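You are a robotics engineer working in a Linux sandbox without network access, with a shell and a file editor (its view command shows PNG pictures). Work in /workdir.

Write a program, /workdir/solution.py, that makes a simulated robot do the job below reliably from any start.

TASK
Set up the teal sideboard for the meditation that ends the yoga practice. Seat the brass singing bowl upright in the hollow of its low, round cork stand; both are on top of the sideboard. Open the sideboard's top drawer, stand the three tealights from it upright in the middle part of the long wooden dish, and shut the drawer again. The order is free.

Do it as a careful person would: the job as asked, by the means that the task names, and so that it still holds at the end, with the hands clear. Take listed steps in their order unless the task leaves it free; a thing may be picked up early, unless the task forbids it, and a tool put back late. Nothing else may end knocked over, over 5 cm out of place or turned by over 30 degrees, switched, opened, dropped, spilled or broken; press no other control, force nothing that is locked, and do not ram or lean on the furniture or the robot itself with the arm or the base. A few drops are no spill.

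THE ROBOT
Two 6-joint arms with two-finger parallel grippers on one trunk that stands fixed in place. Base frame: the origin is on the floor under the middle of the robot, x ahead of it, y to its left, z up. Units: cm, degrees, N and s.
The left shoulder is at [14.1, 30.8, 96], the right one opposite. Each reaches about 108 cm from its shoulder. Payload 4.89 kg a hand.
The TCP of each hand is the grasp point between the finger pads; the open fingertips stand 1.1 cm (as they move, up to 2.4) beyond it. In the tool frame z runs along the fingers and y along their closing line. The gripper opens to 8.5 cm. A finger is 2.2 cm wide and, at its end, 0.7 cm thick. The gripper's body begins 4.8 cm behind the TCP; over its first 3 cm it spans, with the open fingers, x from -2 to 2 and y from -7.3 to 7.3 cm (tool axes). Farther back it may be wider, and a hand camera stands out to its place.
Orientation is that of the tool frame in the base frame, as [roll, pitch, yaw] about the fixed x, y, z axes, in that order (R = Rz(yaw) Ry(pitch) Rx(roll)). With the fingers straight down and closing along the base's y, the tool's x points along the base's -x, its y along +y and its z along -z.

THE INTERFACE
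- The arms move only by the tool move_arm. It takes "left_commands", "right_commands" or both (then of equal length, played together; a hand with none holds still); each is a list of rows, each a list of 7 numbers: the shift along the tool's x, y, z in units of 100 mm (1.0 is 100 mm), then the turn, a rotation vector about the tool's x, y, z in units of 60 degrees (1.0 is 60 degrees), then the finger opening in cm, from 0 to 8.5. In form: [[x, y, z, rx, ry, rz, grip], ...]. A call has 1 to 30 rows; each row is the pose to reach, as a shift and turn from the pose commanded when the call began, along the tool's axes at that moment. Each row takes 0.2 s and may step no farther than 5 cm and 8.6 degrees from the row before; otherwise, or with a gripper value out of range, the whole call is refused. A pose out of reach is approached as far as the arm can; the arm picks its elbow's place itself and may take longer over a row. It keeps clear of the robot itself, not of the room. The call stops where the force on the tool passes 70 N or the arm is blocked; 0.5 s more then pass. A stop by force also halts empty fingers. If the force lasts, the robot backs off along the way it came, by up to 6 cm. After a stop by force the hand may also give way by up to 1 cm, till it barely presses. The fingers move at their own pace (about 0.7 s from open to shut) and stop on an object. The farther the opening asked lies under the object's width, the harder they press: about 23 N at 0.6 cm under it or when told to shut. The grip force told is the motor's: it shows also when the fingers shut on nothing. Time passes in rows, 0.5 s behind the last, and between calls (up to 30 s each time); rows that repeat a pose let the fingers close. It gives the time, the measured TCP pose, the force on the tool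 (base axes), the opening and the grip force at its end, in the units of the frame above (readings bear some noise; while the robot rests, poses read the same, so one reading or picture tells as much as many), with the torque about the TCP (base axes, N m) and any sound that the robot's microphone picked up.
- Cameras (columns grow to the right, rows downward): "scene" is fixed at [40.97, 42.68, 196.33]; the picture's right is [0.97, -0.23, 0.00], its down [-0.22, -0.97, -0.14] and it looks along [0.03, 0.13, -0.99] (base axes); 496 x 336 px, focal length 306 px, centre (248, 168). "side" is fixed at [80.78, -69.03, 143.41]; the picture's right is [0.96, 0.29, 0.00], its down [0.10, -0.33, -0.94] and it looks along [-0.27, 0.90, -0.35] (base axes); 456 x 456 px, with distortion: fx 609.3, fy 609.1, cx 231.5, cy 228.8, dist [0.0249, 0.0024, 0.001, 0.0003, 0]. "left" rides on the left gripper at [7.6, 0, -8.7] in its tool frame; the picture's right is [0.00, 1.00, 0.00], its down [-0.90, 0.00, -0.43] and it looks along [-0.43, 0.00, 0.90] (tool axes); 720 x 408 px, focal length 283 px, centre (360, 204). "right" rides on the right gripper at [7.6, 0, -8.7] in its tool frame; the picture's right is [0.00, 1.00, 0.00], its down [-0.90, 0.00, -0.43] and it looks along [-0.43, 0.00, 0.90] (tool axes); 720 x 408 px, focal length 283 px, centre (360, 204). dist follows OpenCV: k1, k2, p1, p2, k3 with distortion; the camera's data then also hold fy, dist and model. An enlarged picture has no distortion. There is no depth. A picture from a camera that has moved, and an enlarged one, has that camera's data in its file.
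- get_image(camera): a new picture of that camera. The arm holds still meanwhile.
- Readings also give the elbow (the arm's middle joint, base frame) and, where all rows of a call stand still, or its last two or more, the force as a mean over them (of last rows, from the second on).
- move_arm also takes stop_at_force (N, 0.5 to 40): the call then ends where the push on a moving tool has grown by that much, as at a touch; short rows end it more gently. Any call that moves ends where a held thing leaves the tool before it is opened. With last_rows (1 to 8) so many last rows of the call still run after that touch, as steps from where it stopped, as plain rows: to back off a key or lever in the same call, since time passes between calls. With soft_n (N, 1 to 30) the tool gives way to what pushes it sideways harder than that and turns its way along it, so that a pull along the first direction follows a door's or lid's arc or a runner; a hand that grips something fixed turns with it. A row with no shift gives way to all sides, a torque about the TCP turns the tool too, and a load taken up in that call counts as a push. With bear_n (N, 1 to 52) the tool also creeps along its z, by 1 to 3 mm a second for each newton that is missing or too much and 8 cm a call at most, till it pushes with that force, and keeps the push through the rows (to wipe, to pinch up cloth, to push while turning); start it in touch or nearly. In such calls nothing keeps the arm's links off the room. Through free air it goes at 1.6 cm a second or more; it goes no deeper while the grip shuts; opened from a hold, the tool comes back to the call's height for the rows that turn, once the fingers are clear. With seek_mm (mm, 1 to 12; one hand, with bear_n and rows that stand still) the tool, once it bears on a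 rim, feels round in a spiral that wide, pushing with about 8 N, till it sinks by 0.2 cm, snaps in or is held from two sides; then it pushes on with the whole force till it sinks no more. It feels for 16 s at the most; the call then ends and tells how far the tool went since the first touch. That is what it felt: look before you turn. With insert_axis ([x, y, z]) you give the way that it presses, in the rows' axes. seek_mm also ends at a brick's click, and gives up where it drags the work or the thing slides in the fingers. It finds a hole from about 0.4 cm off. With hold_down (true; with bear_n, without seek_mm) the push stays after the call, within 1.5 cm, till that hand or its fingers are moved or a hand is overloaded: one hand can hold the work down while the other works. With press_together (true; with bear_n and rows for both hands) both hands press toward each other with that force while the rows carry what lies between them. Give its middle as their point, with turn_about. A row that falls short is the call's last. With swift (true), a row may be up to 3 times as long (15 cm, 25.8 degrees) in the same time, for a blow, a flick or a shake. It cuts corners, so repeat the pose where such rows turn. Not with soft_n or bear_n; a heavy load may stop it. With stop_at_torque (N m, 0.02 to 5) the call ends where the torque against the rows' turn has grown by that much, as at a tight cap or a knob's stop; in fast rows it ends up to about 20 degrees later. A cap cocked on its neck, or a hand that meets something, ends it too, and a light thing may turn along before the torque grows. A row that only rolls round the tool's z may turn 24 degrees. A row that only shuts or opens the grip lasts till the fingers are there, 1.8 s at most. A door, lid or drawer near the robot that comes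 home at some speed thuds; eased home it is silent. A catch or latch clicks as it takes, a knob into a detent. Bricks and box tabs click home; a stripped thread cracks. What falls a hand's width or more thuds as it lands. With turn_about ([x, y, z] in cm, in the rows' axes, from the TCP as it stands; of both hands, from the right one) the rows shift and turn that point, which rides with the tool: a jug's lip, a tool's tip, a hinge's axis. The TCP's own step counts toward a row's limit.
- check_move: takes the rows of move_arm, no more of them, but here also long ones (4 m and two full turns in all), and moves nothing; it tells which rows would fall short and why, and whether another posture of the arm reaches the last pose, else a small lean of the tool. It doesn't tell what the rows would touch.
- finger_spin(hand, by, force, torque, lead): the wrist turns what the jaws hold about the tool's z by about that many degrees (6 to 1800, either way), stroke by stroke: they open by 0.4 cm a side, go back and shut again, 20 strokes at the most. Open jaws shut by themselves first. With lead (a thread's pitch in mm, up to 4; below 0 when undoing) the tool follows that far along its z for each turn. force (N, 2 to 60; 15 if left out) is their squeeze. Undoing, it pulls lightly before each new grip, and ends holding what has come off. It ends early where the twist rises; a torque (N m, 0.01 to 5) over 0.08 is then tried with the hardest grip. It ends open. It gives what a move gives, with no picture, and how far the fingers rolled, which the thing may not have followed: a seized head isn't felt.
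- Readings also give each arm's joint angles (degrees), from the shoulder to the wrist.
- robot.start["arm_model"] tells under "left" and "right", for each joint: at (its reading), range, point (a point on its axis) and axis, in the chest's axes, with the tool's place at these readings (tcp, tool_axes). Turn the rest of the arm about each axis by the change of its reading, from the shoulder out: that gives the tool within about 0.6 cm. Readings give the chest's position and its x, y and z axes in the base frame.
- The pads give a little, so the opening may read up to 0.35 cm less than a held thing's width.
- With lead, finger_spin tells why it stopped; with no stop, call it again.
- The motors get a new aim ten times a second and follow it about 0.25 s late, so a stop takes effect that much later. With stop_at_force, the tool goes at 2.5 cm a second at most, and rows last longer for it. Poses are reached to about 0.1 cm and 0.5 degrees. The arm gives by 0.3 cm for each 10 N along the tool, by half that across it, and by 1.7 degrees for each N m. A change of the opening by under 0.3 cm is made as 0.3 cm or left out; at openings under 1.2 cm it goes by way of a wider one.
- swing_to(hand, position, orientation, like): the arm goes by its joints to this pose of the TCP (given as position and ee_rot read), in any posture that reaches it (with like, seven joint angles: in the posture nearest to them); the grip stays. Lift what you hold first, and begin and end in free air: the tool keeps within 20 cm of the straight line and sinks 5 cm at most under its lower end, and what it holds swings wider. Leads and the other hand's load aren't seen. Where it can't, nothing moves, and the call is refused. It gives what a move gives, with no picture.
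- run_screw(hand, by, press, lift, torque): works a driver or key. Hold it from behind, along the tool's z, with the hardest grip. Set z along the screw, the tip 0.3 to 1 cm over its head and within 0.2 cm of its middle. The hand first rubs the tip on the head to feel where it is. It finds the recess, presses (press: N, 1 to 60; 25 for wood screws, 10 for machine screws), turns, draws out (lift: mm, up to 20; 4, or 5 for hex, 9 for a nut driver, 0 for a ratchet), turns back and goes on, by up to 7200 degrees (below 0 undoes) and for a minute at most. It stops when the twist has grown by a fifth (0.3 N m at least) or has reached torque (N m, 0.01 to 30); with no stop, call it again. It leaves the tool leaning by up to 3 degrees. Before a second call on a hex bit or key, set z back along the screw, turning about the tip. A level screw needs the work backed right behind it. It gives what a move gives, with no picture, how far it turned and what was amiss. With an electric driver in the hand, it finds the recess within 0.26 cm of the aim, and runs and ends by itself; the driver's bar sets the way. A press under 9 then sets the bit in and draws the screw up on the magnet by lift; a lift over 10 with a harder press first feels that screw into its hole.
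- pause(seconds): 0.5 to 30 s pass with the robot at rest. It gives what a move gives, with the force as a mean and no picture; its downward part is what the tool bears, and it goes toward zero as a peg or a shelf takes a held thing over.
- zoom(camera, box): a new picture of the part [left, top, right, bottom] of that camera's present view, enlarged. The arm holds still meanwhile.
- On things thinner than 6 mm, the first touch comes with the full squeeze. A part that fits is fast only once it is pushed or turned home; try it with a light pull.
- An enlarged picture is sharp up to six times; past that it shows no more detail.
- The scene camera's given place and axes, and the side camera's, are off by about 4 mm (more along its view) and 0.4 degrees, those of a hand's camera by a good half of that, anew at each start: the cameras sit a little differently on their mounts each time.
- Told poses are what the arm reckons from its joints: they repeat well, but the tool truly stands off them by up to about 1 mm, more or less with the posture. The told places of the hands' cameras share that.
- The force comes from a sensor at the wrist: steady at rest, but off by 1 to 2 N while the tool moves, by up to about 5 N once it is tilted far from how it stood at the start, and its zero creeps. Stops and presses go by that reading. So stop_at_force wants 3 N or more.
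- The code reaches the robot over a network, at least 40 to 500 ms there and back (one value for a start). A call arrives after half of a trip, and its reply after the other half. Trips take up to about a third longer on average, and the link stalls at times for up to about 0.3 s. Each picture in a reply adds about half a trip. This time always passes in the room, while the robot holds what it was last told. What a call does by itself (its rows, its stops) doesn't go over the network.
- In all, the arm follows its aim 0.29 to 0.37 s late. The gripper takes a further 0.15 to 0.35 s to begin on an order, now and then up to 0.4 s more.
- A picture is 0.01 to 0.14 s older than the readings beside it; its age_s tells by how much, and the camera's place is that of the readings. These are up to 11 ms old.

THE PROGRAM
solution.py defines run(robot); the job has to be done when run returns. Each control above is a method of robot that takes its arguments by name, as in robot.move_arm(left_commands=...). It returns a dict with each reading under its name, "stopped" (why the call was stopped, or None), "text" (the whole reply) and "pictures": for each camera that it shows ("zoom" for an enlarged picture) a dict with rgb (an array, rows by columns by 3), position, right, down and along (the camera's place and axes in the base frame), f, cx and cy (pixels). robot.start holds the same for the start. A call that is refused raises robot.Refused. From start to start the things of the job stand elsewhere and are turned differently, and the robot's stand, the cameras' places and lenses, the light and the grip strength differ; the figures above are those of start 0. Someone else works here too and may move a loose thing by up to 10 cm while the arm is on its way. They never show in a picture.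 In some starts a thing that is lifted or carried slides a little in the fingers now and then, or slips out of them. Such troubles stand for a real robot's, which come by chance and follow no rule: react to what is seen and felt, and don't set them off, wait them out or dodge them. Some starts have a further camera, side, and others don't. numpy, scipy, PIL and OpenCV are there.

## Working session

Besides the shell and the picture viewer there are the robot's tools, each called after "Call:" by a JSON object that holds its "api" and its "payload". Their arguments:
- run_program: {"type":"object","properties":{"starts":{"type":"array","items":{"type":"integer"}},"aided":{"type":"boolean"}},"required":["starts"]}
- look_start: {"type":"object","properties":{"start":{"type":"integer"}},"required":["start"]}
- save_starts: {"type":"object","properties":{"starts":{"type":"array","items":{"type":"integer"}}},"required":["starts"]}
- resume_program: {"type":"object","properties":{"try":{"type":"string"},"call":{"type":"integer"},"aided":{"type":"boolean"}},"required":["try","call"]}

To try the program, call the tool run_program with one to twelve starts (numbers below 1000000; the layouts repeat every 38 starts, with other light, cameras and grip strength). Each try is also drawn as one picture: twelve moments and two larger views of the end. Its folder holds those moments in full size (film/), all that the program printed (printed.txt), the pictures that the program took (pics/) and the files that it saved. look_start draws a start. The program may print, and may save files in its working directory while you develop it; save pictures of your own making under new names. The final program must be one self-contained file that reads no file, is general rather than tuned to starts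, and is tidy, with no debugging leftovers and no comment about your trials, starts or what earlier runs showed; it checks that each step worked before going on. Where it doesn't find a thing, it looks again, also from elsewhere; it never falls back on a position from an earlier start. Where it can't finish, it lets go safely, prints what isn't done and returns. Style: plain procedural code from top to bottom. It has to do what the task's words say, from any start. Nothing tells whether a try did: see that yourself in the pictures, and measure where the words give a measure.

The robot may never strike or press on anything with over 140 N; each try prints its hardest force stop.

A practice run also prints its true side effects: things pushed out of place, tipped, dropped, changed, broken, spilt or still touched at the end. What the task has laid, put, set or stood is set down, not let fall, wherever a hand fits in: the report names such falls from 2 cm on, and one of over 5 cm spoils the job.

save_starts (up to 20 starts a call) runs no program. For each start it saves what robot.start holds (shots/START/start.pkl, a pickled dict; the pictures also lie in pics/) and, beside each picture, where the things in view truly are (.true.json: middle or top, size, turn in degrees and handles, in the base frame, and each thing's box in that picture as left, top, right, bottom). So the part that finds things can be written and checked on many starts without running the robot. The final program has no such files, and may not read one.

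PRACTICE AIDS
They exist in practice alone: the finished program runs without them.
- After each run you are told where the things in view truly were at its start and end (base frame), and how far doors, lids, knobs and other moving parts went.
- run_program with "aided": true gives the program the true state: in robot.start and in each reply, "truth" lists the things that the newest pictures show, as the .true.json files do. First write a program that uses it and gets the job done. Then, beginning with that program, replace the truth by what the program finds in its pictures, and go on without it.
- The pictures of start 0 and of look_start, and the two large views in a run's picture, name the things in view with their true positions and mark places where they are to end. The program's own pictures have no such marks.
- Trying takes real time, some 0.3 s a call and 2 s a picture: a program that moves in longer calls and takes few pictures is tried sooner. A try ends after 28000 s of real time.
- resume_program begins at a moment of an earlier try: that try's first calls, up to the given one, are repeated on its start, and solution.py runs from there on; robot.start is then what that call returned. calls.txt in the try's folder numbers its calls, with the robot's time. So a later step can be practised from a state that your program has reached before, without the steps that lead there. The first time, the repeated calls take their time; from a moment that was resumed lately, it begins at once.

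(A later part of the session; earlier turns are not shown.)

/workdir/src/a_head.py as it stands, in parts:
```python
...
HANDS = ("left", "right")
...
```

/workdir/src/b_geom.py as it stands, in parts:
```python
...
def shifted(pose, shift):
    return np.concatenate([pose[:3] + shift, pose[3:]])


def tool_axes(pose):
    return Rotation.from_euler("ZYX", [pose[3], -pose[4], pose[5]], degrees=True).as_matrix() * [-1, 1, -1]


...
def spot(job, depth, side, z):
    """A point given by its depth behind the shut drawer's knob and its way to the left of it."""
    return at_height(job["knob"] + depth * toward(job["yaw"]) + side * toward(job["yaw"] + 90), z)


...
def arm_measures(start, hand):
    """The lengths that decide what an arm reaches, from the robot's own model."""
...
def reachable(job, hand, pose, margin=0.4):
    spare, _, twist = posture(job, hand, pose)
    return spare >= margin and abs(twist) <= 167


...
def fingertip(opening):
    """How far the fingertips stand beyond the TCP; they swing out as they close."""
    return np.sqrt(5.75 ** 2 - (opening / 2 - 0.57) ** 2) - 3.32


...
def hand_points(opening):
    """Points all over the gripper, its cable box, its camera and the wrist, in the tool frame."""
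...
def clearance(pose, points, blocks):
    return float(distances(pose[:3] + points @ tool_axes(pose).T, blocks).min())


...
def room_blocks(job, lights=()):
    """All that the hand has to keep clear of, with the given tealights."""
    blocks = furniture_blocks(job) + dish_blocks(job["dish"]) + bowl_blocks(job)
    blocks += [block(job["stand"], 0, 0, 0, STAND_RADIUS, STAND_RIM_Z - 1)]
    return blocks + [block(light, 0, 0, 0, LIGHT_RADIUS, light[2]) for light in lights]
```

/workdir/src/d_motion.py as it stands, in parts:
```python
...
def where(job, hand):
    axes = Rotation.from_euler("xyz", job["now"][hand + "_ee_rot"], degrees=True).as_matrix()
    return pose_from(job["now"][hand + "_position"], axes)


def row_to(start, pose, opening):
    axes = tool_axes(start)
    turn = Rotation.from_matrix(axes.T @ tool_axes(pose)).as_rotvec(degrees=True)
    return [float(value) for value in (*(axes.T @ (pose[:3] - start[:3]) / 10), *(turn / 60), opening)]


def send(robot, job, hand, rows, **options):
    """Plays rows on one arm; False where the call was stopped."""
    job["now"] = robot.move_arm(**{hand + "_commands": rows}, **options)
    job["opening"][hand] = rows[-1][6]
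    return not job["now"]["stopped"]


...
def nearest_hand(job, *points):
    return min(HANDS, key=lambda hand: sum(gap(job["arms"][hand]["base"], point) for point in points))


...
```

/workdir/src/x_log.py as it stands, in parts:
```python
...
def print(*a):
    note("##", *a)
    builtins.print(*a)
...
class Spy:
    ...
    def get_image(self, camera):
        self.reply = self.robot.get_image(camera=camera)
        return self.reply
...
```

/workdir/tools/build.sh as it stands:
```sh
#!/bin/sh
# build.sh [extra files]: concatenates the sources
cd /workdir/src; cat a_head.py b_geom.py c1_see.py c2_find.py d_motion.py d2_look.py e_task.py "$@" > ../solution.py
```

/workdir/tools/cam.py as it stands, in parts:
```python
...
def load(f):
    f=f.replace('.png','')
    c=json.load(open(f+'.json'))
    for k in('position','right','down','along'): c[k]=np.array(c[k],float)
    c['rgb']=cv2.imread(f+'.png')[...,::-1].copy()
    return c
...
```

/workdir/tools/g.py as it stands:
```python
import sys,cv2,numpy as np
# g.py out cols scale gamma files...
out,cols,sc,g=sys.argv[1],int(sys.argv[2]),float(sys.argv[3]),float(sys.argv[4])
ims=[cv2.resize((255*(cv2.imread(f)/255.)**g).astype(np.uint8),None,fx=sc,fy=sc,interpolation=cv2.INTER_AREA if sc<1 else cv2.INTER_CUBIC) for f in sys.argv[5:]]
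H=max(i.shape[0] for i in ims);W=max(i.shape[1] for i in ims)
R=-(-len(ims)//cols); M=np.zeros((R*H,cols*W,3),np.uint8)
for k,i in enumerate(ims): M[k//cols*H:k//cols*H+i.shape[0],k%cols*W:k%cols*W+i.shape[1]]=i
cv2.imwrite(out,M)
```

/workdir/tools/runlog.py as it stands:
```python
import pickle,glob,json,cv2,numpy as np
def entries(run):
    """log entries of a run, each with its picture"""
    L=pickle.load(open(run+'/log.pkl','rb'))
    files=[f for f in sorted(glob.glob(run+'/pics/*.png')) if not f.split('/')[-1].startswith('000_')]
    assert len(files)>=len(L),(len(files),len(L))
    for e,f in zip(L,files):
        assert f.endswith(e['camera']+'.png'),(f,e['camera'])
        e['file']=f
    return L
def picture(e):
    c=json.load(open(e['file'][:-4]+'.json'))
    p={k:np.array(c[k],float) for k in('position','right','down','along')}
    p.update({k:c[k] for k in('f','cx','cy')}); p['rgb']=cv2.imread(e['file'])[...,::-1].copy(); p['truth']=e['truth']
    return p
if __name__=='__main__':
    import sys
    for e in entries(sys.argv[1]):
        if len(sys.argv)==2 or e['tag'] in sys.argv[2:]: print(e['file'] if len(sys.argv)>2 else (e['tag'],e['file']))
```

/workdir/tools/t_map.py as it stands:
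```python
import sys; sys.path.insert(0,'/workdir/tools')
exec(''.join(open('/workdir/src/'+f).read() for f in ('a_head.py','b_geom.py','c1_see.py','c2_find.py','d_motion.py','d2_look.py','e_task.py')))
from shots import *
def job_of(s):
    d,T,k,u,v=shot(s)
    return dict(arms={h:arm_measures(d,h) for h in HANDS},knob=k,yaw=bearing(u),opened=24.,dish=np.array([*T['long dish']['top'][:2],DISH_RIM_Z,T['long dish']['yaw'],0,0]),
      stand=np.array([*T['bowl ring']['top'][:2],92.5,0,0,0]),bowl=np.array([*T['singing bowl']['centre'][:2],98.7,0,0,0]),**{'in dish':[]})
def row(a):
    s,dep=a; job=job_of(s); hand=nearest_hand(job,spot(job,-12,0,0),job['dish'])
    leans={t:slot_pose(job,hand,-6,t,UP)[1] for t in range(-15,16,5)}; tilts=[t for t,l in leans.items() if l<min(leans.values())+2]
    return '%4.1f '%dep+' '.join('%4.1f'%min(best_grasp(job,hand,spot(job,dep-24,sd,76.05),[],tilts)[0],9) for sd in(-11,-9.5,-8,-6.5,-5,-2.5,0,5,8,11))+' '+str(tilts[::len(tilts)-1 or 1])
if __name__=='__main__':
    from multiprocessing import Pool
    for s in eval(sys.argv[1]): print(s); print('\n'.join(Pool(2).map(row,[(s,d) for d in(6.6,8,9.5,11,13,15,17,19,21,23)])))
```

```bash
cd /workdir; cat > tools/t_draw.py <<'E'
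import sys; sys.path.insert(0,'/workdir/tools')
exec(open('/workdir/tools/t_map.py').read().split("def row")[0])
def tp(point, heading, tilt, roll):
    pose=np.array([*point,heading,tilt,roll]); axes=tool_axes(pose)
    corner=[*(-np.sign(np.round(axes[2,:2],2))*(1.1,0.7)),fingertip(0.0)]
    return shifted(pose,-axes@corner)
s=int(sys.argv[1]); job=job_of(s); hand=nearest_hand(job,spot(job,-12,0,0),job['dish'])
dep,sd=float(sys.argv[2]),float(sys.argv[3])
light=spot(job,dep-24,sd,76.05); print(hand,light)
points,blocks=hand_points(0.0),room_blocks(job,[])
R=[]
for tilt,h,roll in product((-45,-35,-25,-15,0,15,25,35),range(0,360,15),(-35,-25,-15,0,15,25,35)):
    p=tp(light,h+job['yaw'],tilt,roll)
    if reachable(job,hand,p,0.8): R.append((round(clearance(p,points,blocks),2),h,tilt,roll))
R.sort(reverse=True); print(R[:30])
E
python3 tools/t_draw.py 0 7 -10; python3 tools/t_draw.py 0 6.6 -11;python3 tools/t_draw.py 7 6.6 -11; python3 tools/t_draw.py 7 6.6 11; grep -n "F lights" runs/021_start7/trace.txt | head -3; grep -c . runs/021_start7/trace.txt
```

```text
left [54.55025253 19.20811691 76.05      ]
[(0.76, 30, -45, -15), (0.64, 195, 35, 25), (0.64, 15, -35, -25), (0.58, 180, 35, 35), (0.58, 0, -35, -35), (0.54, 90, 0, 35), (0.53, 15, -45, -35), (0.47, 345, -25, -35), (0.47, 165, 25, 35), (0.4, 300, 0, -35), (0.39, 180, 25, 35), (0.38, 45, -45, 0), (0.37, 270, 15, -35), (0.37, 90, -15, 35), (0.25, 165, 15, 35), (0.23, 105, 0, 35), (0.22, 0, -15, -35), (0.21, 315, -15, -35), (0.2, 285, 15, -35), (0.2, 105, -15, 35), (0.17, 195, 25, 25), (0.17, 15, -25, -25), (0.08, 330, -15, -35), (0.08, 270, -15, -35), (0.08, 90, 15, 35), (0.06, 210, 35, 15), (0.06, 195, 35, 35), (0.06, 30, -35, -15), (0.06, 15, -35, -35), (0.04, 255, 35, -25)]
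left [54.9745166  18.21816741 76.05      ]
[(0.16, 180, 35, 35), (0.16, 0, -35, -35), (0.13, 15, -45, -35), (0.1, 270, 0, -35), (0.1, 90, 0, 35), (0.01, 105, 0, 35), (0.0, 300, 0, -35), (-0.01, 270, 25, -35), (-0.01, 180, 25, 35), (-0.01, 90, -25, 35), (-0.02, 45, -45, 0), (-0.07, 285, 0, -35), (-0.07, 15, -45, -25), (-0.08, 0, -25, -35), (-0.09, 120, 0, 35), (-0.11, 75, -45, 25), (-0.12, 0, 0, -25), (-0.13, 270, 15, -35), (-0.13, 180, 0, 0), (-0.13, 90, -15, 35), (-0.13, 60, -45, 15), (-0.13, 30, -45, -15), (-0.13, 0, 0, 0), (-0.13, 0, -15, 0), (-0.13, 0, -15, -35), (-0.13, 0, -25, 0), (-0.13, 0, -35, 0), (-0.17, 180, 15, 25), (-0.17, 0, -15, -25), (-0.2, 285, 15, -35)]
right [ 41.8  -26.    76.05]
[(0.16, 180, 35, 35), (0.16, 0, -35, -35), (0.13, 15, -45, -35), (0.1, 270, 0, -35), (0.1, 90, 0, 35), (0.06, 135, 0, 35), (0.01, 105, 0, 35), (0.0, 300, 0, -35), (-0.01, 270, 25, -35), (-0.01, 180, 25, 35), (-0.01, 90, -25, 35), (-0.02, 45, -45, 0), (-0.07, 285, 0, -35), (-0.07, 15, -45, -25), (-0.08, 0, -25, -35), (-0.09, 120, 0, 35), (-0.11, 150, 0, 35), (-0.11, 75, -45, 25), (-0.12, 0, 0, -25), (-0.13, 270, 15, -35), (-0.13, 90, -15, 35), (-0.13, 60, -45, 15), (-0.13, 30, -45, -15), (-0.13, 0, 0, 0), (-0.13, 0, -15, 0), (-0.13, 0, -15, -35), (-0.13, 0, -25, 0), (-0.13, 0, -35, 0), (-0.17, 180, 15, 25), (-0.17, 0, -15, -25)]
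right [41.8  -4.   76.05]
[(0.16, 0, -35, 35), (0.13, 345, -45, 35), (0.1, 270, 0, -35), (0.1, 90, 0, 35), (0.06, 225, 0, -35), (0.01, 255, 0, -35), (0.0, 60, 0, 35), (-0.01, 270, -25, -35), (-0.01, 180, 25, -35), (-0.01, 90, 25, 35), (-0.02, 315, -45, 0), (-0.07, 345, -45, 25), (-0.07, 75, 0, 35), (-0.08, 0, -25, 35), (-0.09, 240, 0, -35), (-0.11, 285, -45, -25), (-0.11, 210, 0, -35), (-0.12, 0, 0, 25), (-0.13, 330, -45, 15), (-0.13, 300, -45, -15), (-0.13, 270, -15, -35), (-0.13, 180, 0, 0), (-0.13, 90, 15, 35), (-0.13, 0, 0, 0), (-0.13, 0, -15, 35), (-0.13, 0, -15, 0), (-0.13, 0, -25, 0), (-0.13, 0, -35, 0), (-0.17, 180, 15, -25), (-0.17, 0, -15, 25)]
29:   F lights [[47.52, -9.02, 76.05], [47.93, -23.91, 76.05], [43.92, -15.7, 76.05]] ERR [[-0.08, -0.02], [-0.07, -0.01], [-0.08, 0.0]] true [([47.6, -9.0, 75.3], 0), ([44.0, -15.7, 75.3], 0), ([48.0, -23.9, 75.3], 0)]
34:   F lights [[47.57, -8.97, 76.05]] ERR [[-0.03, 0.03]] true [([47.6, -9.0, 75.3], 0), ([44.0, -15.7, 75.3], 0)]
38:   F lights [[47.57, -9.0, 76.05]] ERR [[-0.03, -0.0]] true [([47.6, -9.0, 75.3], 0), ([44.0, -15.7, 75.3], 0)]
178
```

```bash
cd /workdir; sed -n 1,230p runs/021_start7/trace.txt | cut -c1-190
```

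```text
   F front 0.121 [58.9, -15.5, 80.0] 0.0
1 t 6.8 r 15 [48.9, -67.04, 124.97, -0.1, -0.0, 0.2] uv (-10.0, -51.54) F [-0.4, 0.5, 0.1] w 8.53 {} 
2 t 9.2 l 8 [58.86, 4.5, 129.98, 0.2, 17.8, -0.1] uv (-0.04, 20.0) F [-1.2, 1.4, -0.3] w 8.53 {} 
3 look overview/survey
   F front 0.147 [59.7, -15.5, 80.0] 0.0
   F dish [73.18, -4.32, 95.55, -90.1, 0.0, 0.0] ERR [-0.18, -0.02, -0.1]
   F bowl [78.87, 25.95, 99.34, 0.0, -0.82, -2.49] ERR ([-0.13, -0.05], 94.7, 0)
   F stand [88.14, 8.11, 92.5, 0.0, 0.0, 0.0] ERR [0.64, 0.21]
4 t 16.7 l 13 [39.78, -15.44, 103.93, -0.1, 35.1, 0.3] uv (-19.92, 0.06) F [-0.8, 1.1, 0.0] w 8.53 {} 
5 look locate_knob/attempt
   F knob [59.23, -14.95, 80.0] ERR [0.03, 0.05, 0.0]
6 t 19.6 l 7 [53.85, -14.93, 104.04, -0.0, 38.0, -0.2] uv (-5.38, 0.02) F [-0.8, 2.0, -0.5] w 6.05 {} 
7 t 22.7 l 11 [53.84, -14.98, 86.34, 0.1, 38.1, -0.3] uv (-5.39, -0.03) F [-1.1, 1.8, -0.4] w 6.05 {} 
8 look locate_knob/attempt
   F knob [59.11, -14.98, 80.0] ERR [-0.09, 0.02, 0.0]
9 t 24.8 l 4 [56.14, -14.96, 83.03, -0.2, 37.7, 0.3] uv (-2.97, 0.02) F [-1.3, 1.8, -0.4] w 6.05 {} 
10 t 27.9 l 11 [58.64, -14.96, 80.14, -0.1, 38.2, 0.2] uv (-0.47, 0.02) F [-1.4, 1.7, -0.7] w 6.05 {'stop_at_force': 6} 
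11 t 29.5 l 2 [58.62, -15.0, 80.14, -0.1, 38.2, 0.1] uv (-0.49, -0.02) F [-1.2, 1.4, -0.7] w 3.67 {} 
12 t 39.4 l 22 [36.19, -15.08, 80.14, 3.2, 38.2, 0.8] uv (-22.92, -0.1) F [1.6, 1.8, 1.9] w 3.67 {'stop_at_force': 20, 'soft_n': 4} 
13 t 42.6 l 16 [34.52, -15.09, 80.14, 3.7, 38.2, 1.3] uv (-24.59, -0.11) F [-0.6, 1.1, 0.0] w 3.67 {'stop_at_force': 8} stopped in row 13 (left hand): the force on the tool changed by as muc
14 t 44.4 l 2 [34.49, -15.09, 80.03, 3.2, 38.2, 1.3] uv (-24.62, -0.11) F [-1.6, 2.2, -0.6] w 6.05 {} 
15 t 46.8 l 8 [29.54, -15.58, 86.41, 3.2, 38.2, 1.3] uv (-29.57, -0.6) F [-1.6, 1.8, -1.0] w 6.05 {} 
16 look slide_drawer/open_drawer
   F knob [35.09, -14.98, 80.0] ERR [-0.11, 0.02, 0.0]
17 t 50.3 l 11 [29.56, -15.52, 104.02, 3.2, 38.2, 1.3] uv (-29.55, -0.54) F [-1.1, 1.1, -1.7] w 6.05 {} 
18 t 56.1 l 25 [48.89, 67.08, 124.79, -0.0, -0.1, -0.1] uv (-10.22, 82.06) F [0.0, -0.2, 0.4] w 6.05 {} 
19 t 60.7 r 18 [47.09, -14.99, 99.99, 0.2, -24.7, 0.0] uv (-12.02, -0.01) F [-0.1, 0.2, -0.8] w 8.53 {} 
20 look loose_lights/stand_one_light
   F lights [[47.52, -9.02, 76.05], [47.93, -23.91, 76.05], [43.92, -15.7, 76.05]] ERR [[-0.08, -0.02], [-0.07, -0.01], [-0.08, 0.0]] true [([47.6, -9.0, 75.3], 0), ([44.0, -15.7, 75.3], 0),
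21 t 65.6 r 14 [47.49, -9.01, 99.99, 59.7, -0.4, 0.3] uv (-11.62, 5.97) F [-0.1, -0.6, -0.6] w 5.04 {} 
22 t 68.2 r 9 [47.61, -8.97, 86.92, 60.2, 0.2, 0.0] uv (-11.5, 6.01) F [-0.5, -0.1, 0.2] w 5.0 {} 
23 t 71.8 r 12 [47.52, -9.0, 80.41, 60.2, 0.2, 0.0] uv (-11.59, 5.98) F [-0.3, -0.3, 0.0] w 5.04 {'stop_at_force': 5} 
24 look light_near/take_light
   F lights [[47.57, -8.97, 76.05]] ERR [[-0.03, 0.03]] true [([47.6, -9.0, 75.3], 0), ([44.0, -15.7, 75.3], 0)]
25 t 73.4 r 2 [47.51, -9.01, 79.45, 59.6, -0.2, 0.2] uv (-11.6, 5.97) F [-0.3, -0.4, 0.4] w 5.04 {'stop_at_force': 5} 
26 t 76.6 r 12 [47.66, -9.02, 76.89, 60.2, -0.0, -0.5] uv (-11.45, 5.96) F [-0.5, -0.3, 0.2] w 5.04 {'stop_at_force': 4} 
27 look light_near/take_light
   F lights [[47.57, -9.0, 76.05]] ERR [[-0.03, -0.0]] true [([47.6, -9.0, 75.3], 0), ([44.0, -15.7, 75.3], 0)]
28 t 79.4 r 2 [47.65, -9.02, 76.9, 60.2, -0.0, -0.4] uv (-11.46, 5.96) F [-0.4, -0.4, 0.2] w 3.8 {} 
29 t 82.9 r 13 [47.73, -8.98, 100.01, 60.2, -0.0, -0.4] uv (-11.38, 6.0) F [-0.1, -0.3, -0.5] w 3.8 {} 
30 t 86.1 r 12 [51.07, -15.05, 99.94, -0.1, -0.1, -0.1] uv (-8.04, -0.07) F [-1.0, 0.1, -0.1] w 3.8 {} 
31 t 89.0 r 10 [73.21, -4.45, 104.03, -0.1, -0.1, 0.4] uv (14.1, 10.53) F [-0.6, -0.4, -0.1] w 3.8 {} 
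32 look lower_into_dish/stand_one_light
   F dish [73.11, -4.48, 95.55, -89.94, 0.0, 0.0] ERR [-0.02, -0.09, 0.06]
33 t 91.2 r 5 [73.13, 1.45, 99.97, -0.1, 0.1, -0.1] uv (14.02, 16.43) F [-0.4, -0.9, -0.1] w 3.8 {} 
34 t 92.8 r 4 [73.06, 1.36, 99.9, -0.1, 0.1, -0.1] uv (13.95, 16.34) F [-0.4, -0.8, -0.1] w 3.8 {} 
35 t 95.6 r 10 [73.09, 1.48, 95.75, 0.4, 0.1, -0.1] uv (13.98, 16.46) F [-0.4, -0.2, 0.0] w 3.8 {'stop_at_force': 4} 
36 look lower_into_dish/stand_one_light
   F dish [73.0, -4.63, 95.55, -90.03, 0.0, 0.0] ERR [0.13, -0.2, -0.03]
37 t 100.2 r 19 [73.11, 1.47, 93.76, 0.4, 0.1, -0.1] uv (14.0, 16.45) F [-0.4, -0.3, 1.0] w 3.8 {'stop_at_force': 3.5} stopped in row 18 (right hand): the force on the tool changed by as muc
38 t 101.9 r 2 [73.11, 1.47, 93.77, 0.4, 0.1, -0.1] uv (14.0, 16.45) F [-0.4, -0.4, 0.2] w 4.77 {} 
39 t 103.7 r 5 [73.09, 1.49, 95.73, 0.4, 0.1, -0.1] uv (13.98, 16.47) F [-0.7, -0.5, -0.2] w 4.77 {} 
40 t 106.0 r 7 [73.12, 1.49, 103.98, 0.4, 0.1, -0.1] uv (14.01, 16.47) F [-0.5, -0.5, -0.7] w 4.77 {} 
41 look look_into_dish/stand_one_light
   F dish [73.12, -4.49, 95.55, -89.96, 0.0, 0.0] ERR [-0.01, -0.08, 0.04]
   F lights [[73.08, 1.43, 92.95]] ERR [[-0.12, 0.03]] true [([73.2, 1.4, 92.1], 0)]
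42 t 109.5 r 11 [47.08, -14.93, 100.08, -0.1, -25.3, 0.1] uv (-12.03, 0.05) F [-0.3, 0.2, -0.9] w 8.53 {} 
43 look loose_lights/stand_one_light
   F lights [[43.9, -15.68, 76.05], [47.9, -23.87, 76.05]] ERR [[-0.1, 0.02], [-0.1, 0.03]] true [([44.0, -15.7, 75.3], 0), ([48.0, -23.9, 75.3], 0)]
44 t 114.5 r 16 [47.89, -23.79, 100.04, -69.7, 5.1, 0.0] uv (-11.22, -8.81) F [-0.3, -0.1, 0.0] w 5.04 {} 
45 t 117.1 r 9 [47.85, -23.7, 86.98, -70.3, 4.9, 0.0] uv (-11.26, -8.72) F [-0.2, -0.2, 0.4] w 5.04 {} 
46 t 120.6 r 12 [47.8, -23.7, 80.54, -70.3, 4.9, 0.0] uv (-11.31, -8.72) F [-0.1, -0.7, 0.6] w 5.04 {'stop_at_force': 5} 
47 look light_near/take_light
   F lights [[47.91, -23.9, 76.05]] ERR [[-0.09, 0.0]] true [([44.0, -15.7, 75.3], 0), ([48.0, -23.9, 75.3], 0)]
48 t 122.2 r 2 [47.86, -23.78, 79.5, -69.8, 4.9, 0.0] uv (-11.25, -8.8) F [-0.3, -0.4, 0.5] w 5.04 {'stop_at_force': 5} 
49 t 125.2 r 11 [47.89, -23.78, 77.07, -69.8, 4.9, 0.0] uv (-11.22, -8.8) F [-0.7, -0.4, 0.3] w 5.04 {'stop_at_force': 4} 
50 look light_near/take_light
   F lights [[47.93, -23.86, 76.05]] ERR [[-0.07, 0.04]] true [([44.0, -15.7, 75.3], 0), ([48.0, -23.9, 75.3], 0)]
51 t 127.8 r 2 [47.87, -23.79, 76.97, -69.8, 5.4, 0.1] uv (-11.24, -8.81) F [-0.6, -0.6, 0.2] w 3.76 {} 
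52 t 131.3 r 13 [47.9, -23.87, 100.1, -69.8, 5.4, 0.1] uv (-11.21, -8.89) F [-0.4, -0.4, -0.7] w 3.76 {} 
53 t 134.9 r 14 [51.2, -15.01, 99.96, -0.1, 4.9, 0.4] uv (-7.91, -0.03) F [-0.6, -0.9, 0.0] w 3.76 {} 
54 t 137.8 r 10 [72.96, -4.4, 103.93, -0.1, 4.9, -0.3] uv (13.85, 10.58) F [-0.6, -0.7, -0.1] w 3.76 {} 
55 look lower_into_dish/stand_one_light
   F dish [73.11, -4.49, 95.55, -89.95, 0.0, 0.0] ERR [-0.01, -0.09, 0.05]
56 t 140.0 r 5 [73.07, -10.53, 100.04, 0.3, 5.2, -0.0] uv (13.96, 4.45) F [-0.7, -0.1, 0.0] w 3.76 {} 
57 t 141.7 r 4 [72.93, -10.47, 99.89, 0.3, 5.2, -0.0] uv (13.82, 4.51) F [-0.1, 0.0, -0.1] w 3.76 {} 
58 t 144.5 r 10 [73.04, -10.46, 95.8, -0.2, 4.5, 0.1] uv (13.93, 4.52) F [-0.6, -0.4, 0.2] w 3.76 {'stop_at_force': 4} 
59 look lower_into_dish/stand_one_light
   F dish [72.99, -4.37, 95.55, -89.86, 0.0, 0.0] ERR [-0.13, -0.21, 0.14]
60 t 148.9 r 19 [73.01, -10.44, 93.82, -0.2, 4.5, 0.1] uv (13.9, 4.54) F [-0.4, -0.3, 0.9] w 3.76 {'stop_at_force': 3.5} stopped in row 17 (right hand): the force on the tool changed by as m
61 t 150.6 r 2 [73.01, -10.44, 93.82, -0.2, 4.5, 0.1] uv (13.9, 4.54) F [-0.3, -0.3, 0.6] w 4.77 {} 
62 t 152.4 r 5 [73.05, -10.46, 95.81, -0.2, 4.5, 0.1] uv (13.94, 4.52) F [-0.6, -0.1, -0.3] w 4.77 {} 
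63 t 154.6 r 7 [73.0, -10.46, 104.05, -0.2, 4.5, 0.2] uv (13.89, 4.52) F [-0.6, -0.2, -0.3] w 4.77 {} 
64 look look_into_dish/stand_one_light
   F dish [73.11, -4.5, 95.55, -90.01, 0.0, 0.0] ERR [0.0, -0.09, -0.01]
   F lights [[73.1, -10.46, 92.95], [73.09, 1.4, 92.95]] ERR [[-0.1, 0.04], [-0.11, 0.0]] true [([73.2, 1.4, 92.1], 0), ([73.2, -10.5, 92.1], 0)]
65 t 158.1 r 10 [47.14, -14.97, 99.86, -0.3, -24.8, 0.0] uv (-11.97, 0.01) F [-0.1, 0.3, -0.9] w 8.53 {} 
66 look loose_lights/stand_one_light
   F lights [[43.9, -15.65, 76.05]] ERR [[-0.1, 0.05]] true [([44.0, -15.7, 75.3], 0)]
67 t 163.3 r 18 [45.62, -15.37, 99.96, 90.1, -7.5, -0.1] uv (-13.49, -0.39) F [-0.5, -0.2, -0.5] w 5.04 {} 
68 t 167.7 r 18 [44.18, -15.61, 99.95, -179.8, 10.2, -0.0] uv (-14.93, -0.63) F [-0.6, 0.0, -0.1] w 5.04 {} 
69 t 170.4 r 9 [44.29, -15.68, 87.13, 179.6, 9.8, 0.3] uv (-14.82, -0.7) F [-0.3, -0.1, 0.2] w 5.04 {} 
70 t 174.0 r 12 [44.06, -15.6, 80.6, -179.8, 10.1, -0.1] uv (-15.05, -0.62) F [-0.3, -0.2, 0.0] w 5.04 {'stop_at_force': 5} 
71 look light_near/take_light
   F lights [[43.87, -15.63, 76.05]] ERR [[-0.13, 0.07]] true [([44.0, -15.7, 75.3], 0)]
72 t 175.6 r 2 [44.21, -15.68, 79.52, -179.8, 10.2, -0.1] uv (-14.9, -0.7) F [-0.5, 0.3, -0.1] w 5.04 {'stop_at_force': 5} 
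73 t 178.7 r 11 [44.14, -15.6, 77.13, 179.6, 9.9, 0.3] uv (-14.97, -0.62) F [-0.5, -0.1, 0.1] w 5.04 {'stop_at_force': 4} 
74 look light_near/take_light
   F lights [[43.9, -15.63, 76.05]] ERR [[-0.1, 0.07]] true [([44.0, -15.7, 75.3], 0)]
75 t 181.4 r 2 [44.14, -15.6, 77.15, 179.6, 9.9, 0.3] uv (-14.97, -0.62) F [-0.4, -0.3, 0.2] w 3.8 {} 
76 t 184.8 r 13 [44.08, -15.71, 99.98, 179.7, 9.9, -0.2] uv (-15.03, -0.73) F [-0.4, -0.1, -0.9] w 3.8 {} 
77 t 188.9 r 16 [47.62, -15.38, 99.95, 90.0, 9.9, -0.1] uv (-11.49, -0.4) F [-0.9, 0.4, 0.0] w 3.8 {} 
78 t 192.9 r 16 [51.1, -14.89, 100.03, -0.1, 9.9, -0.0] uv (-8.01, 0.09) F [-0.5, -0.2, 0.3] w 3.8 {} 
79 t 195.8 r 10 [72.84, -4.58, 104.09, -0.1, 10.3, -0.3] uv (13.73, 10.4) F [-0.7, -0.5, 0.0] w 3.8 {} 
80 look lower_into_dish/stand_one_light
   F dish [73.08, -4.51, 95.55, -89.97, 0.0, 0.0] ERR [0.01, -0.12, 0.03]
81 t 198.0 r 5 [72.81, -4.53, 100.01, 0.3, 10.0, 0.1] uv (13.7, 10.45) F [-0.3, 0.0, 0.1] w 3.8 {} 
82 t 200.6 r 9 [72.73, -4.49, 96.08, -0.2, 10.0, 0.1] uv (13.62, 10.49) F [-0.6, 0.0, 0.7] w 3.8 {'stop_at_force': 4} 
83 look lower_into_dish/stand_one_light
   F dish [73.01, -4.58, 95.55, -89.92, 0.0, 0.0] ERR [0.08, -0.19, 0.08]
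84 t 205.4 r 20 [72.73, -4.49, 93.98, -0.2, 10.0, 0.1] uv (13.62, 10.49) F [-0.3, -0.5, 1.8] w 3.8 {'stop_at_force': 3.5} stopped in row 18 (right hand): the force on the tool changed by as 
85 t 207.1 r 2 [72.73, -4.49, 93.98, -0.2, 10.0, 0.1] uv (13.62, 10.49) F [-0.6, -0.1, 0.5] w 4.77 {} 
86 t 208.9 r 5 [72.73, -4.48, 95.99, -0.2, 10.0, 0.1] uv (13.62, 10.5) F [-0.5, -0.3, 0.2] w 4.77 {} 
87 t 211.2 r 7 [72.78, -4.49, 103.99, -0.2, 10.0, 0.1] uv (13.67, 10.49) F [-0.8, 0.2, -0.1] w 4.77 {} 
88 look look_into_dish/stand_one_light
   F dish [73.08, -4.49, 95.55, -89.99, 0.0, 0.0] ERR [-0.01, -0.12, 0.01]
   F lights [[72.92, -4.5, 92.95], [73.1, 1.44, 92.95], [73.09, -10.43, 92.95]] ERR [[-0.08, 0.0], [-0.1, 0.04], [-0.11, 0.07]] true [([73.2, 1.4, 92.1], 0), ([73.0, -4.5, 92.1], 0), ([73.2,
89 t 214.1 r 8 [55.18, -4.55, 111.99, -0.2, 10.0, 0.1] uv (-3.93, 10.43) F [-0.8, -0.1, 0.4] w 4.77 {} 
90 t 218.9 r 20 [49.07, -67.01, 125.06, 0.0, 0.1, 0.1] uv (-10.04, -52.03) F [-0.9, 0.3, -0.1] w 4.77 {} 
91 t 224.8 l 25 [29.66, -14.99, 103.98, 0.1, 38.1, 0.1] uv (-29.45, -0.01) F [-1.1, 2.3, -1.4] w 6.05 {} 
92 t 227.8 l 11 [29.71, -14.97, 86.34, 0.1, 38.0, 0.1] uv (-29.4, 0.01) F [-2.4, 1.8, -0.8] w 6.05 {} 
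93 t 229.7 l 5 [32.08, -15.05, 83.13, -0.4, 38.0, 0.0] uv (-27.03, -0.07) F [-1.9, 1.7, -1.1] w 6.05 {} 
94 t 232.9 l 12 [34.64, -15.0, 80.01, 0.1, 38.0, 0.1] uv (-24.47, -0.02) F [-1.4, 0.7, -0.4] w 6.05 {'stop_at_force': 6} 
95 t 235.3 l 2 [34.62, -15.03, 80.01, 0.1, 38.0, -0.1] uv (-24.49, -0.05) F [-0.6, -1.6, 0.6] w 3.67 {} 
96 t 245.2 l 22 [57.01, -15.02, 79.95, -0.1, 37.9, -0.0] uv (-2.1, -0.04) F [-4.8, 0.6, -0.3] w 3.67 {'stop_at_force': 20, 'soft_n': 4} 
97 t 248.4 l 16 [58.74, -15.0, 79.96, -0.0, 37.8, -0.1] uv (-0.37, -0.02) F [-1.1, 0.9, -0.6] w 3.67 {'stop_at_force': 8} stopped in row 12 (left hand): the force on the tool changed by as m
98 t 250.2 l 2 [58.76, -14.93, 79.93, -0.0, 37.8, -0.1] uv (-0.35, 0.05) F [-1.4, 2.0, -0.9] w 6.05 {} 
99 t 252.5 l 7 [53.82, -14.88, 86.26, 0.0, 37.9, -0.1] uv (-5.29, 0.1) F [-1.1, 1.7, -0.1] w 6.05 {} 
100 look slide_drawer/shut_drawer
   F knob [59.1, -15.0, 80.0] ERR [-0.1, -0.0, 0.0]
101 t 255.9 l 11 [53.8, -14.85, 103.94, 0.0, 37.8, 0.0] uv (-5.31, 0.13) F [-1.3, 1.9, -0.5] w 6.05 {} 
102 t 259.9 l 16 [54.46, -1.16, 103.98, 72.5, 3.9, -0.0] uv (-4.65, 13.82) F [-0.5, -0.4, 0.9] w 8.53 {} 
103 t 264.0 l 16 [55.05, 12.76, 103.99, 145.0, -30.2, 0.1] uv (-4.06, 27.74) F [-1.0, 2.6, -0.2] w 8.53 {} 
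104 t 266.8 l 10 [81.63, 12.77, 103.96, 145.0, -30.1, 0.1] uv (22.52, 27.75) F [-1.0, 2.7, -0.7] w 8.53 {} 
105 look confirm/ready_stand
   F stand [87.47, 7.96, 92.5, 0.0, 0.0, 0.0] ERR [-0.03, 0.06]
106 t 269.4 l 5 [86.25, 8.07, 103.9, 145.1, -29.7, 0.1] uv (27.14, 23.05) F [-0.7, 2.3, -1.1] w 0.0 {} 
107 t 273.7 l 17 [86.38, 8.15, 96.23, 144.9, -30.0, -0.4] uv (27.27, 23.13) F [-0.8, 2.2, 0.2] w 0.0 {'stop_at_force': 4} 
108 t 276.8 l 13 [86.31, 8.17, 95.13, 144.9, -29.9, -0.4] uv (27.2, 23.15) F [-0.7, 2.3, 0.5] w 0.0 {'stop_at_force': 3.5} stopped in row 12 (left hand): the force on the tool changed by as 
109 t 278.4 l 4 [86.31, 8.17, 95.11, 144.8, -30.1, -0.5] uv (27.2, 23.15) F [-0.9, 2.1, 3.7] w 0.0 {} 
110 t 279.8 l 3 [85.73, 8.16, 95.11, 144.8, -30.1, -0.5] uv (26.62, 23.14) F [0.6, 2.9, 2.6] w 0.0 {'stop_at_force': 12} 
111 t 281.8 l 6 [85.66, 8.15, 97.92, 144.9, -29.9, -0.4] uv (26.55, 23.13) F [-0.9, 2.6, -0.8] w 0.0 {} 
112 t 283.9 l 6 [85.65, 8.18, 104.03, 144.9, -29.9, -0.4] uv (26.54, 23.16) F [-0.3, 2.5, -0.9] w 0.0 {} 
113 t 285.8 l 5 [80.24, 12.55, 103.9, 145.1, -30.4, 0.0] uv (21.13, 27.53) F [-0.2, 1.6, -0.8] w 8.53 {} 
114 look confirm/ready_stand
   F stand [86.88, 7.91, 92.5, 0.0, 0.0, 0.0] ERR [-0.02, 0.01]
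115 t 288.5 l 6 [74.46, 20.13, 107.17, 145.3, -30.0, 0.3] uv (15.35, 35.11) F [-0.2, 2.0, 0.0] w 3.53 {} 
116 look confirm/take_bowl
   F bowl [79.0, 25.99, 98.67, 0.0, -0.06, -0.71] ERR ([-0.0, -0.01], 94.7, 0)
117 t 290.4 l 4 [74.65, 20.24, 107.16, 144.5, -30.1, -0.2] uv (15.54, 35.22) F [-0.8, 2.5, -0.1] w 3.53 {} 
118 t 294.3 l 15 [74.57, 20.16, 101.93, 145.0, -30.0, -0.2] uv (15.46, 35.14) F [-0.5, 2.5, -0.5] w 3.53 {'stop_at_force': 4} 
119 look confirm/take_bowl
   F bowl [79.07, 26.01, 98.5, 0.0, 1.38, -1.09] ERR ([0.07, 0.01], 94.7, 0)
120 t 296.2 l 4 [74.62, 20.08, 101.95, 145.3, -29.8, 0.3] uv (15.51, 35.06) F [-0.7, 1.6, -0.2] w 3.53 {} 
121 t 299.7 l 13 [74.65, 20.19, 97.22, 145.0, -30.0, -0.2] uv (15.54, 35.17) F [-0.7, 2.3, -0.2] w 3.53 {'stop_at_force': 4} 
122 look take_bowl/seat_bowl
   F bowl [79.06, 26.04, 98.2, 0.0, 0.32, -3.98] ERR ([0.06, 0.04], 94.7, 0)
123 t 301.9 l 2 [74.66, 20.17, 97.27, 144.5, -30.0, -0.8] uv (15.55, 35.15) F [0.9, 1.0, 1.5] w 0.8 {} 
124 t 304.3 l 8 [74.71, 20.3, 100.69, 145.1, -29.9, 0.0] uv (15.6, 35.28) F [-0.6, 2.2, -6.7] w 0.76 {'stop_at_force': 12} 
125 t 306.8 l 8 [79.7, 17.79, 100.75, 144.6, -30.2, -0.1] uv (20.59, 32.77) F [-0.9, 2.5, -6.9] w 0.76 {} 
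126 look seat_bowl/attempt
   F stand [86.98, 7.63, 92.5, 0.0, 0.0, 0.0] ERR [0.08, -0.27]
127 t 311.4 l 17 [81.09, 1.75, 100.75, 145.2, -29.9, 0.0] uv (21.98, 16.73) F [0.2, 2.0, -7.2] w 0.76 {} 
128 t 313.5 l 6 [82.6, 1.87, 100.49, 145.2, -29.9, 0.0] uv (23.49, 16.85) F [-1.0, 2.6, -7.0] w 0.76 {'stop_at_force': 5} 
129 t 316.5 l 24 [82.67, 1.85, 99.24, 145.2, -29.9, 0.1] uv (23.56, 16.83) F [-0.7, 2.0, -6.4] w 0.76 {'stop_at_force': 3.5} stopped in row 12 (left hand): the force on the tool changed by a
## bowl touch [0.1  0.05 0.98 0.2  0.1  0.1 ]
130 t 318.4 l 2 [82.6, 1.88, 99.36, 145.2, -29.9, 0.1] uv (23.49, 16.86) F [-0.6, 2.5, -0.9] w 3.53 {} 
131 t 320.3 l 5 [82.61, 1.91, 101.35, 145.2, -29.9, 0.1] uv (23.5, 16.89) F [-0.9, 2.4, -0.7] w 3.53 {} 
132 t 322.2 l 5 [82.6, 1.9, 103.98, 145.2, -29.9, 0.1] uv (23.49, 16.88) F [-1.0, 2.7, -0.8] w 3.53 {} 
133 t 324.0 l 5 [82.59, 1.9, 107.31, 145.2, -29.9, 0.1] uv (23.48, 16.88) F [-1.0, 3.0, -0.7] w 3.53 {} 
134 look seat_bowl/attempt
   F bowl [86.56, 8.11, 99.67, 0.0, -2.93, 1.5] ERR ([0.16, 0.21], 95.7, 3)
135 t 327.3 l 10 [55.16, 2.04, 107.2, 145.2, -30.0, 0.0] uv (-3.95, 17.02) F [-0.8, 2.3, -0.4] w 3.53 {} 
136 t 331.3 l 16 [55.1, 3.5, 118.64, 72.3, -6.1, -0.1] uv (-4.01, 18.48) F [-0.2, 0.4, 0.3] w 8.53 {} 
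137 t 335.4 l 16 [55.13, 4.92, 129.99, 0.1, 17.9, 0.2] uv (-3.98, 19.9) F [-0.7, 0.7, 0.0] w 8.53 {} 
138 t 337.0 l 4 [59.11, 5.04, 130.0, -0.2, 18.0, -0.2] uv (-0.0, 20.02) F [-1.3, 0.7, -0.2] w 8.53 {} 
139 look overview/run
140 t 342.0 l 19 [48.78, 67.03, 125.11, 0.0, 0.2, 0.0] uv (-10.33, 82.01) F [-1.1, 0.3, 0.2] w 8.53 {} 
```

```bash
cd /workdir; cat src/x_probe.py; sed -n 120,145p runs/021_start7/calls.txt | cut -c1-150; python3 - <<'E'
import pickle
L=pickle.load(open('runs/021_start7/log.pkl','rb'))
for e in L[-8:]:
    print(e['tag'],e['call'],[(t['name'],t.get('centre'),t.get('top'),t.get('tilt'),t.get('size')) for t in e['truth'] if t['name'] in('singing bowl','bowl ring')])
print([t for t in L[-2]['truth'] if t['name'] in('singing bowl','bowl ring')])
E
```

```text
def run(robot):
    job = {"now": robot.start, "arms": {hand: arm_measures(robot.start, hand) for hand in HANDS},
           "opening": dict.fromkeys(HANDS, 8.5), "hand": "left", "held": None, "opened": 0.0}
    job["mounts"] = {hand: mount_error(view_of(robot.start["pictures"][hand]), where(job, hand)) for hand in HANDS}
    _, job["knob"], job["yaw"] = find_front(view_of(robot.start["pictures"]["scene"]))
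    hand = work_with(robot, job, nearest_hand(job, spot(job, 0, 25, 0)))
    view = overview(robot, job, hand, 15)
    _, job["knob"], job["yaw"] = find_front(view)
    overview(robot, job, hand, 35)
    overview(robot, job, hand, 0)
    hand = work_with(robot, job, drawer_hand(job))
    travel(robot, job, hand, pose_at(spot(job, -20, 0, CROSSING_Z), job["yaw"], 35), 8.5)
    look(robot, job, hand)
120 294.5 s get_image
121 296.2 s move_arm
122 299.7 s move_arm
123 299.9 s get_image
124 301.9 s move_arm
125 304.3 s move_arm
126 306.8 s move_arm
127 307.0 s get_image
128 311.4 s move_arm
129 313.5 s move_arm
130 316.5 s move_arm
131 318.4 s move_arm
132 320.3 s move_arm
133 322.2 s move_arm
134 324.0 s move_arm
135 324.3 s get_image
136 327.3 s move_arm
137 331.3 s move_arm
138 335.4 s move_arm
139 337.0 s move_arm
140 337.2 s get_image
141 342.0 s move_arm
confirm/ready_stand 105 [('singing bowl', [79.0, 26.0, 94.7], None, 0, [15.6, 15.2, 8.4]), ('bowl ring', None, [87.5, 7.9, 91.3], None, [5.9, 5.9])]
confirm/ready_stand 114 [('singing bowl', [79.0, 26.0, 94.7], None, 0, [15.6, 15.2, 8.4]), ('bowl ring', None, [86.9, 7.9, 91.3], None, [5.9, 5.9])]
confirm/take_bowl 116 [('singing bowl', [79.0, 26.0, 94.7], None, 0, [15.6, 15.2, 8.4]), ('bowl ring', None, [86.9, 7.9, 91.3], None, [5.9, 5.9])]
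confirm/take_bowl 119 [('singing bowl', [79.0, 26.0, 94.7], None, 0, [15.6, 15.2, 8.4]), ('bowl ring', None, [86.9, 7.9, 91.3], None, [5.9, 5.9])]
take_bowl/seat_bowl 122 [('singing bowl', [79.0, 26.0, 94.7], None, 0, [15.6, 15.2, 8.4]), ('bowl ring', None, [86.9, 7.9, 91.3], None, [5.9, 5.9])]
seat_bowl/attempt 126 [('singing bowl', [83.5, 23.9, 97.7], None, 4, [15.6, 15.2, 8.4]), ('bowl ring', None, [86.9, 7.9, 91.3], None, [5.9, 5.9])]
seat_bowl/attempt 134 [('singing bowl', [86.4, 7.9, 95.7], None, 3, [15.6, 15.2, 8.4]), ('bowl ring', None, [86.5, 7.9, 91.3], None, [5.9, 5.9])]
overview/run 139 [('singing bowl', [86.4, 7.9, 95.7], None, 3, [15.6, 15.2, 8.4]), ('bowl ring', None, [86.5, 7.9, 91.3], None, [5.9, 5.9])]
[{'name': 'singing bowl', 'centre': [86.4, 7.9, 95.7], 'size': [15.6, 15.2, 8.4], 'yaw': -85.0, 'tilt': 3, 'foot_top_z': [90.9, 100.5]}, {'name': 'bowl ring', 'top': [86.5, 7.9, 91.3], 'size': [5.9, 5.9], 'yaw': 34.0}]
```

```bash
cd /workdir; cat > src/x_p2.py <<'E'

def show(robot, job, tag):
    T = {t["name"]: t for t in robot.get_image(camera="left")["truth"]}
    b, s = T.get("singing bowl", {}), T.get("bowl ring", {})
    print(tag, np.round(where(job, "left"), 2).tolist(), job["now"]["left_ft_force"], job["now"]["left_moment"], "bowl", b.get("centre"), b.get("tilt"), b.get("foot_top_z"), "stand", s.get("top"))
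def run(robot):
    job = {"now": robot.start, "arms": {hand: arm_measures(robot.start, hand) for hand in HANDS} if "arm_model" in robot.start else None, "opening": {"left": 0.0, "right": 8.5}}
    def step(shift, opening=0.0, **o):
        p = where(job, "left"); send(robot, job, "left", [row_to(p, shifted(p, np.array(shift) * k / 3), opening) for k in (1, 2, 3, 3, 3)], **o)
    show(robot, job, "start")
    for k in range(9):
        step([0, 0, -0.3]); show(robot, job, k)
        if job["now"]["left_ft_force"][2] > 6: break
    step([0, 0, 0], 3.5); show(robot, job, "open")
    step([0, 0, 4], 3.5); show(robot, job, "up")
E
tools/build.sh x_p2.py
```

```text
(no output)
```

Call:
{"api": "resume_program", "payload": {"try": "021_start7", "call": 129, "aided": true}}

```text
start 7: the program ran to its end; ended at 340 s after 23 calls; force stops 0; side effects: none; picture: runs/022_start7/film.png
truly, at the start (base frame, cm): singing bowl middle [79.0, 26.0, 94.7], turned -90.0 degrees; bowl ring top [87.5, 7.9, 91.3], turned 34.0 degrees; top drawer of the sideboard middle [73.1, -15.0, 78.3], slid to 0.0 (shut 0.0, open 24.0); long dish top [73.2, -4.5, 91.3], turned -90.0 degrees; lace runner middle [64.8, -17.3, 90.5], its own corners [[60.4, 36.9, 90.6], [59.9, -71.0, 90.6], [68.4, -71.5, 90.6], [68.8, 36.5, 90.6]], 100% lying open; round white shell middle [72.0, -39.8, 99.9], turned -165.0 degrees
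truly, at the end (base frame, cm): singing bowl middle [86.3, 8.0, 95.7], turned -84.0 degrees; bowl ring top [86.4, 8.1, 91.3], turned 35.0 degrees; top drawer of the sideboard middle [73.1, -15.0, 78.3], slid to 0.0 (shut 0.0, open 24.0); tealight middle [73.2, 1.4, 92.1], turned 35.0 degrees; long dish top [73.2, -4.5, 91.3], turned -90.0 degrees; tealight middle [73.0, -4.5, 92.1], turned -53.0 degrees; tealight middle [73.2, -10.5, 92.1], turned 117.0 degrees; cork bowl stand middle [86.4, 8.1, 91.5], turned 35.0 degrees; long wooden dish middle [73.2, -4.5, 93.0], turned -90.0 degrees; lace runner middle [64.8, -17.3, 90.5], its own corners [[60.4, 36.9, 90.6], [59.9, -71.0, 90.6], [68.4, -71.5, 90.6], [68.8, 36.5, 90.6]], 100% lying open; candle glass middle [76.2, -29.2, 98.0], turned -90.0 degrees; pale blue candle middle [76.2, -29.2, 96.6], turned -90.0 degrees; white conch shell middle [72.7, -60.3, 96.8], turned -145.0 degrees; second drawer of the sideboard middle [73.1, -15.0, 64.6], slid to 0.0 (shut 0.0, open 24.0); round white shell middle [72.0, -39.8, 99.9], turned -165.0 degrees; small wooden plinth middle [72.5, -39.2, 93.6], turned -100.0 degrees
truly, parts that move: top drawer of the sideboard slides from 0 (shut) to 240 (open) mm: 0 at the start, 0 to 240 on the way, 0 at the end; second drawer of the sideboard slides from 0 (shut) to 240 (open) mm: 0 at the start, 0 to 0 on the way, 0 at the end; middle drawer of the sideboard slides from 0 (shut) to 240 (open) mm: 0 at the start, 0 to 0 on the way, 0 at the end; left glass door of the sideboard turns from 0 (shut) to 105 (open) degrees: 0 at the start, 0 to 0 on the way, 0 at the end; right glass door of the sideboard turns from 0 (shut) to 105 (open) degrees: 0 at the start, 0 to 0 on the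 way, 0 at the end
start [82.59, 1.87, 100.5, 145.2, -29.9, 0.0] [-1.0, 2.6, -7.0] [-0.68, 0.02, -0.13] bowl [86.3, 8.0, 97.5] 4 [92.6, 102.3] stand [86.9, 7.9, 91.3]
0 [82.62, 1.9, 100.25, 145.2, -29.9, 0.0] [-1.1, 2.4, -6.7] [-0.63, 0.01, -0.13] bowl [86.3, 8.0, 97.2] 4 [92.4, 102.1] stand [86.9, 7.9, 91.3]
1 [82.54, 1.86, 99.97, 145.2, -29.9, 0.0] [-0.9, 2.5, -5.9] [-0.62, 0.08, -0.14] bowl [86.3, 8.0, 96.9] 4 [92.1, 101.8] stand [86.9, 7.9, 91.3]
2 [82.59, 1.89, 99.66, 145.2, -29.9, 0.0] [-1.2, 2.3, -6.6] [-0.62, 0.01, -0.11] bowl [86.3, 8.0, 96.6] 4 [91.8, 101.5] stand [86.9, 7.9, 91.3]
3 [82.61, 1.9, 99.38, 145.1, -29.9, 0.0] [-1.0, 1.5, -6.1] [-0.52, 0.0, -0.09] bowl [86.3, 8.0, 96.4] 4 [91.5, 101.2] stand [86.9, 7.9, 91.3]
4 [82.54, 1.85, 99.21, 144.8, -29.8, -0.5] [0.3, 0.8, -1.0] [-0.41, -0.03, -0.23] bowl [86.3, 8.0, 96.3] 3 [91.5, 101.0] stand [86.8, 7.9, 91.3]
5 [82.52, 1.86, 99.14, 144.7, -29.6, -0.9] [-0.3, 0.9, 3.0] [-0.1, 0.04, -0.17] bowl [86.3, 8.0, 96.2] 2 [91.6, 100.9] stand [86.8, 7.9, 91.3]
6 [82.59, 1.9, 98.56, 144.8, -29.8, -0.8] [-1.1, 3.0, -1.9] [-0.23, -0.14, -0.14] bowl [86.4, 8.1, 95.7] 3 [91.0, 100.3] stand [86.4, 8.1, 91.3]
7 [82.57, 1.86, 98.51, 144.5, -29.9, -1.2] [-0.6, 2.1, 3.0] [-0.02, -0.18, -0.13] bowl [86.3, 8.1, 95.7] 2 [91.1, 100.2] stand [86.4, 8.1, 91.3]
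8 [82.55, 1.88, 98.4, 144.5, -30.0, -1.5] [-1.6, 2.5, 5.9] [0.05, -0.27, -0.1] bowl [86.4, 8.0, 95.6] 2 [91.2, 100.1] stand [86.4, 8.1, 91.3]
open [82.6, 1.82, 98.42, 144.1, -29.7, -2.0] [-1.0, 1.8, -0.9] [-0.21, -0.21, -0.11] bowl [86.3, 8.0, 95.7] 2 [91.1, 100.2] stand [86.4, 8.1, 91.3]
up [82.61, 1.97, 101.89, 145.1, -30.1, -0.0] [-1.1, 2.3, -1.0] [-0.27, -0.23, -0.14] bowl [86.3, 8.0, 95.7] 2 [91.1, 100.2] stand [86.4, 8.1, 91.3]
```

```bash
cd /workdir; python3 tools/runlog.py runs/021_start7 seat_bowl/attempt take_bowl/seat_bowl; ls runs/022_start7/pics; python3 tools/g.py /tmp/a.png 2 1 0.8 $(python3 tools/runlog.py runs/021_start7 seat_bowl/attempt take_bowl/seat_bowl) $(ls runs/022_start7/pics/*left.png | sed -n 2p); cat tools/t_shape.py | head -40
```

```text
164_left.json
164_left.png
166_left.json
166_left.png
168_left.json
168_left.png
170_left.json
170_left.png
173_left.json
173_left.png
175_left.json
175_left.png
177_left.json
177_left.png
179_left.json
179_left.png
181_left.json
181_left.png
183_left.json
183_left.png
185_left.json
185_left.png
188_left.json
188_left.png
import sys; sys.path.insert(0,'/workdir/tools')
exec(''.join(open('/workdir/src/'+f).read() for f in ('a_head.py','b_geom.py','c1_see.py','c2_find.py','d_motion.py')))
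import os; CONTRAST=float(os.environ.get('C',0.15))
from runlog import *
from shots import shot
import glob
def views(run):
    cam=lambda h:(lambda c:{**c,'rgb':cv2.imread(run+'/pics/000_%s.png'%h)[...,::-1].copy()})(json.load(open(run+'/pics/000_%s.json'%h)))
    E=entries(run)
    if 'mounts' in E[0]['job']: M=E[0]['job']['mounts']
    else:
        d,*_=shot(int(run.split('start')[1])); M={h:mount_error(view_of(d['pictures'][h]),where({'now':d},h)) for h in HANDS}
    for e in E:
        p=picture(e); v=view_of(p); v['rgb']=p['rgb']
        if e['camera'] in HANDS:
            pose=where(e,e['camera']); v['warmth']-=M[e['camera']][1]; v['position']=v['position']+tool_axes(pose)@M[e['camera']][0]; v=without_gripper(v,pose,e['now'][e['camera']+'_width'])
        yield e,v
def tr(e,name): return [t for t in e['truth'] if t['name']==name]
def true_frame(run):
    d,T,k,u,v=shot(int(run.split('start')[1])%38); return dict(knob=k,yaw=bearing(u)),u,vTraceback (most recent call last):
  File "/workdir/tools/runlog.py", line 18, in <module>
    for e in entries(sys.argv[1]):
             ~~~~~~~^^^^^^^^^^^^^
  File "/workdir/tools/runlog.py", line 8, in entries
    assert f.endswith(e['camera']+'.png'),(f,e['camera'])
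           ~~~~~~~~~~^^^^^^^^^^^^^^^^^^^^
AssertionError: ('runs/021_start7/pics/001_scene.png', 'left')
Traceback (most recent call last):
  File "/workdir/tools/runlog.py", line 18, in <module>
    for e in entries(sys.argv[1]):
             ~~~~~~~^^^^^^^^^^^^^
  File "/workdir/tools/runlog.py", line 8, in entries
    assert f.endswith(e['camera']+'.png'),(f,e['camera'])
           ~~~~~~~~~~^^^^^^^^^^^^^^^^^^^^
AssertionError: ('runs/021_start7/pics/001_scene.png', 'left')
```

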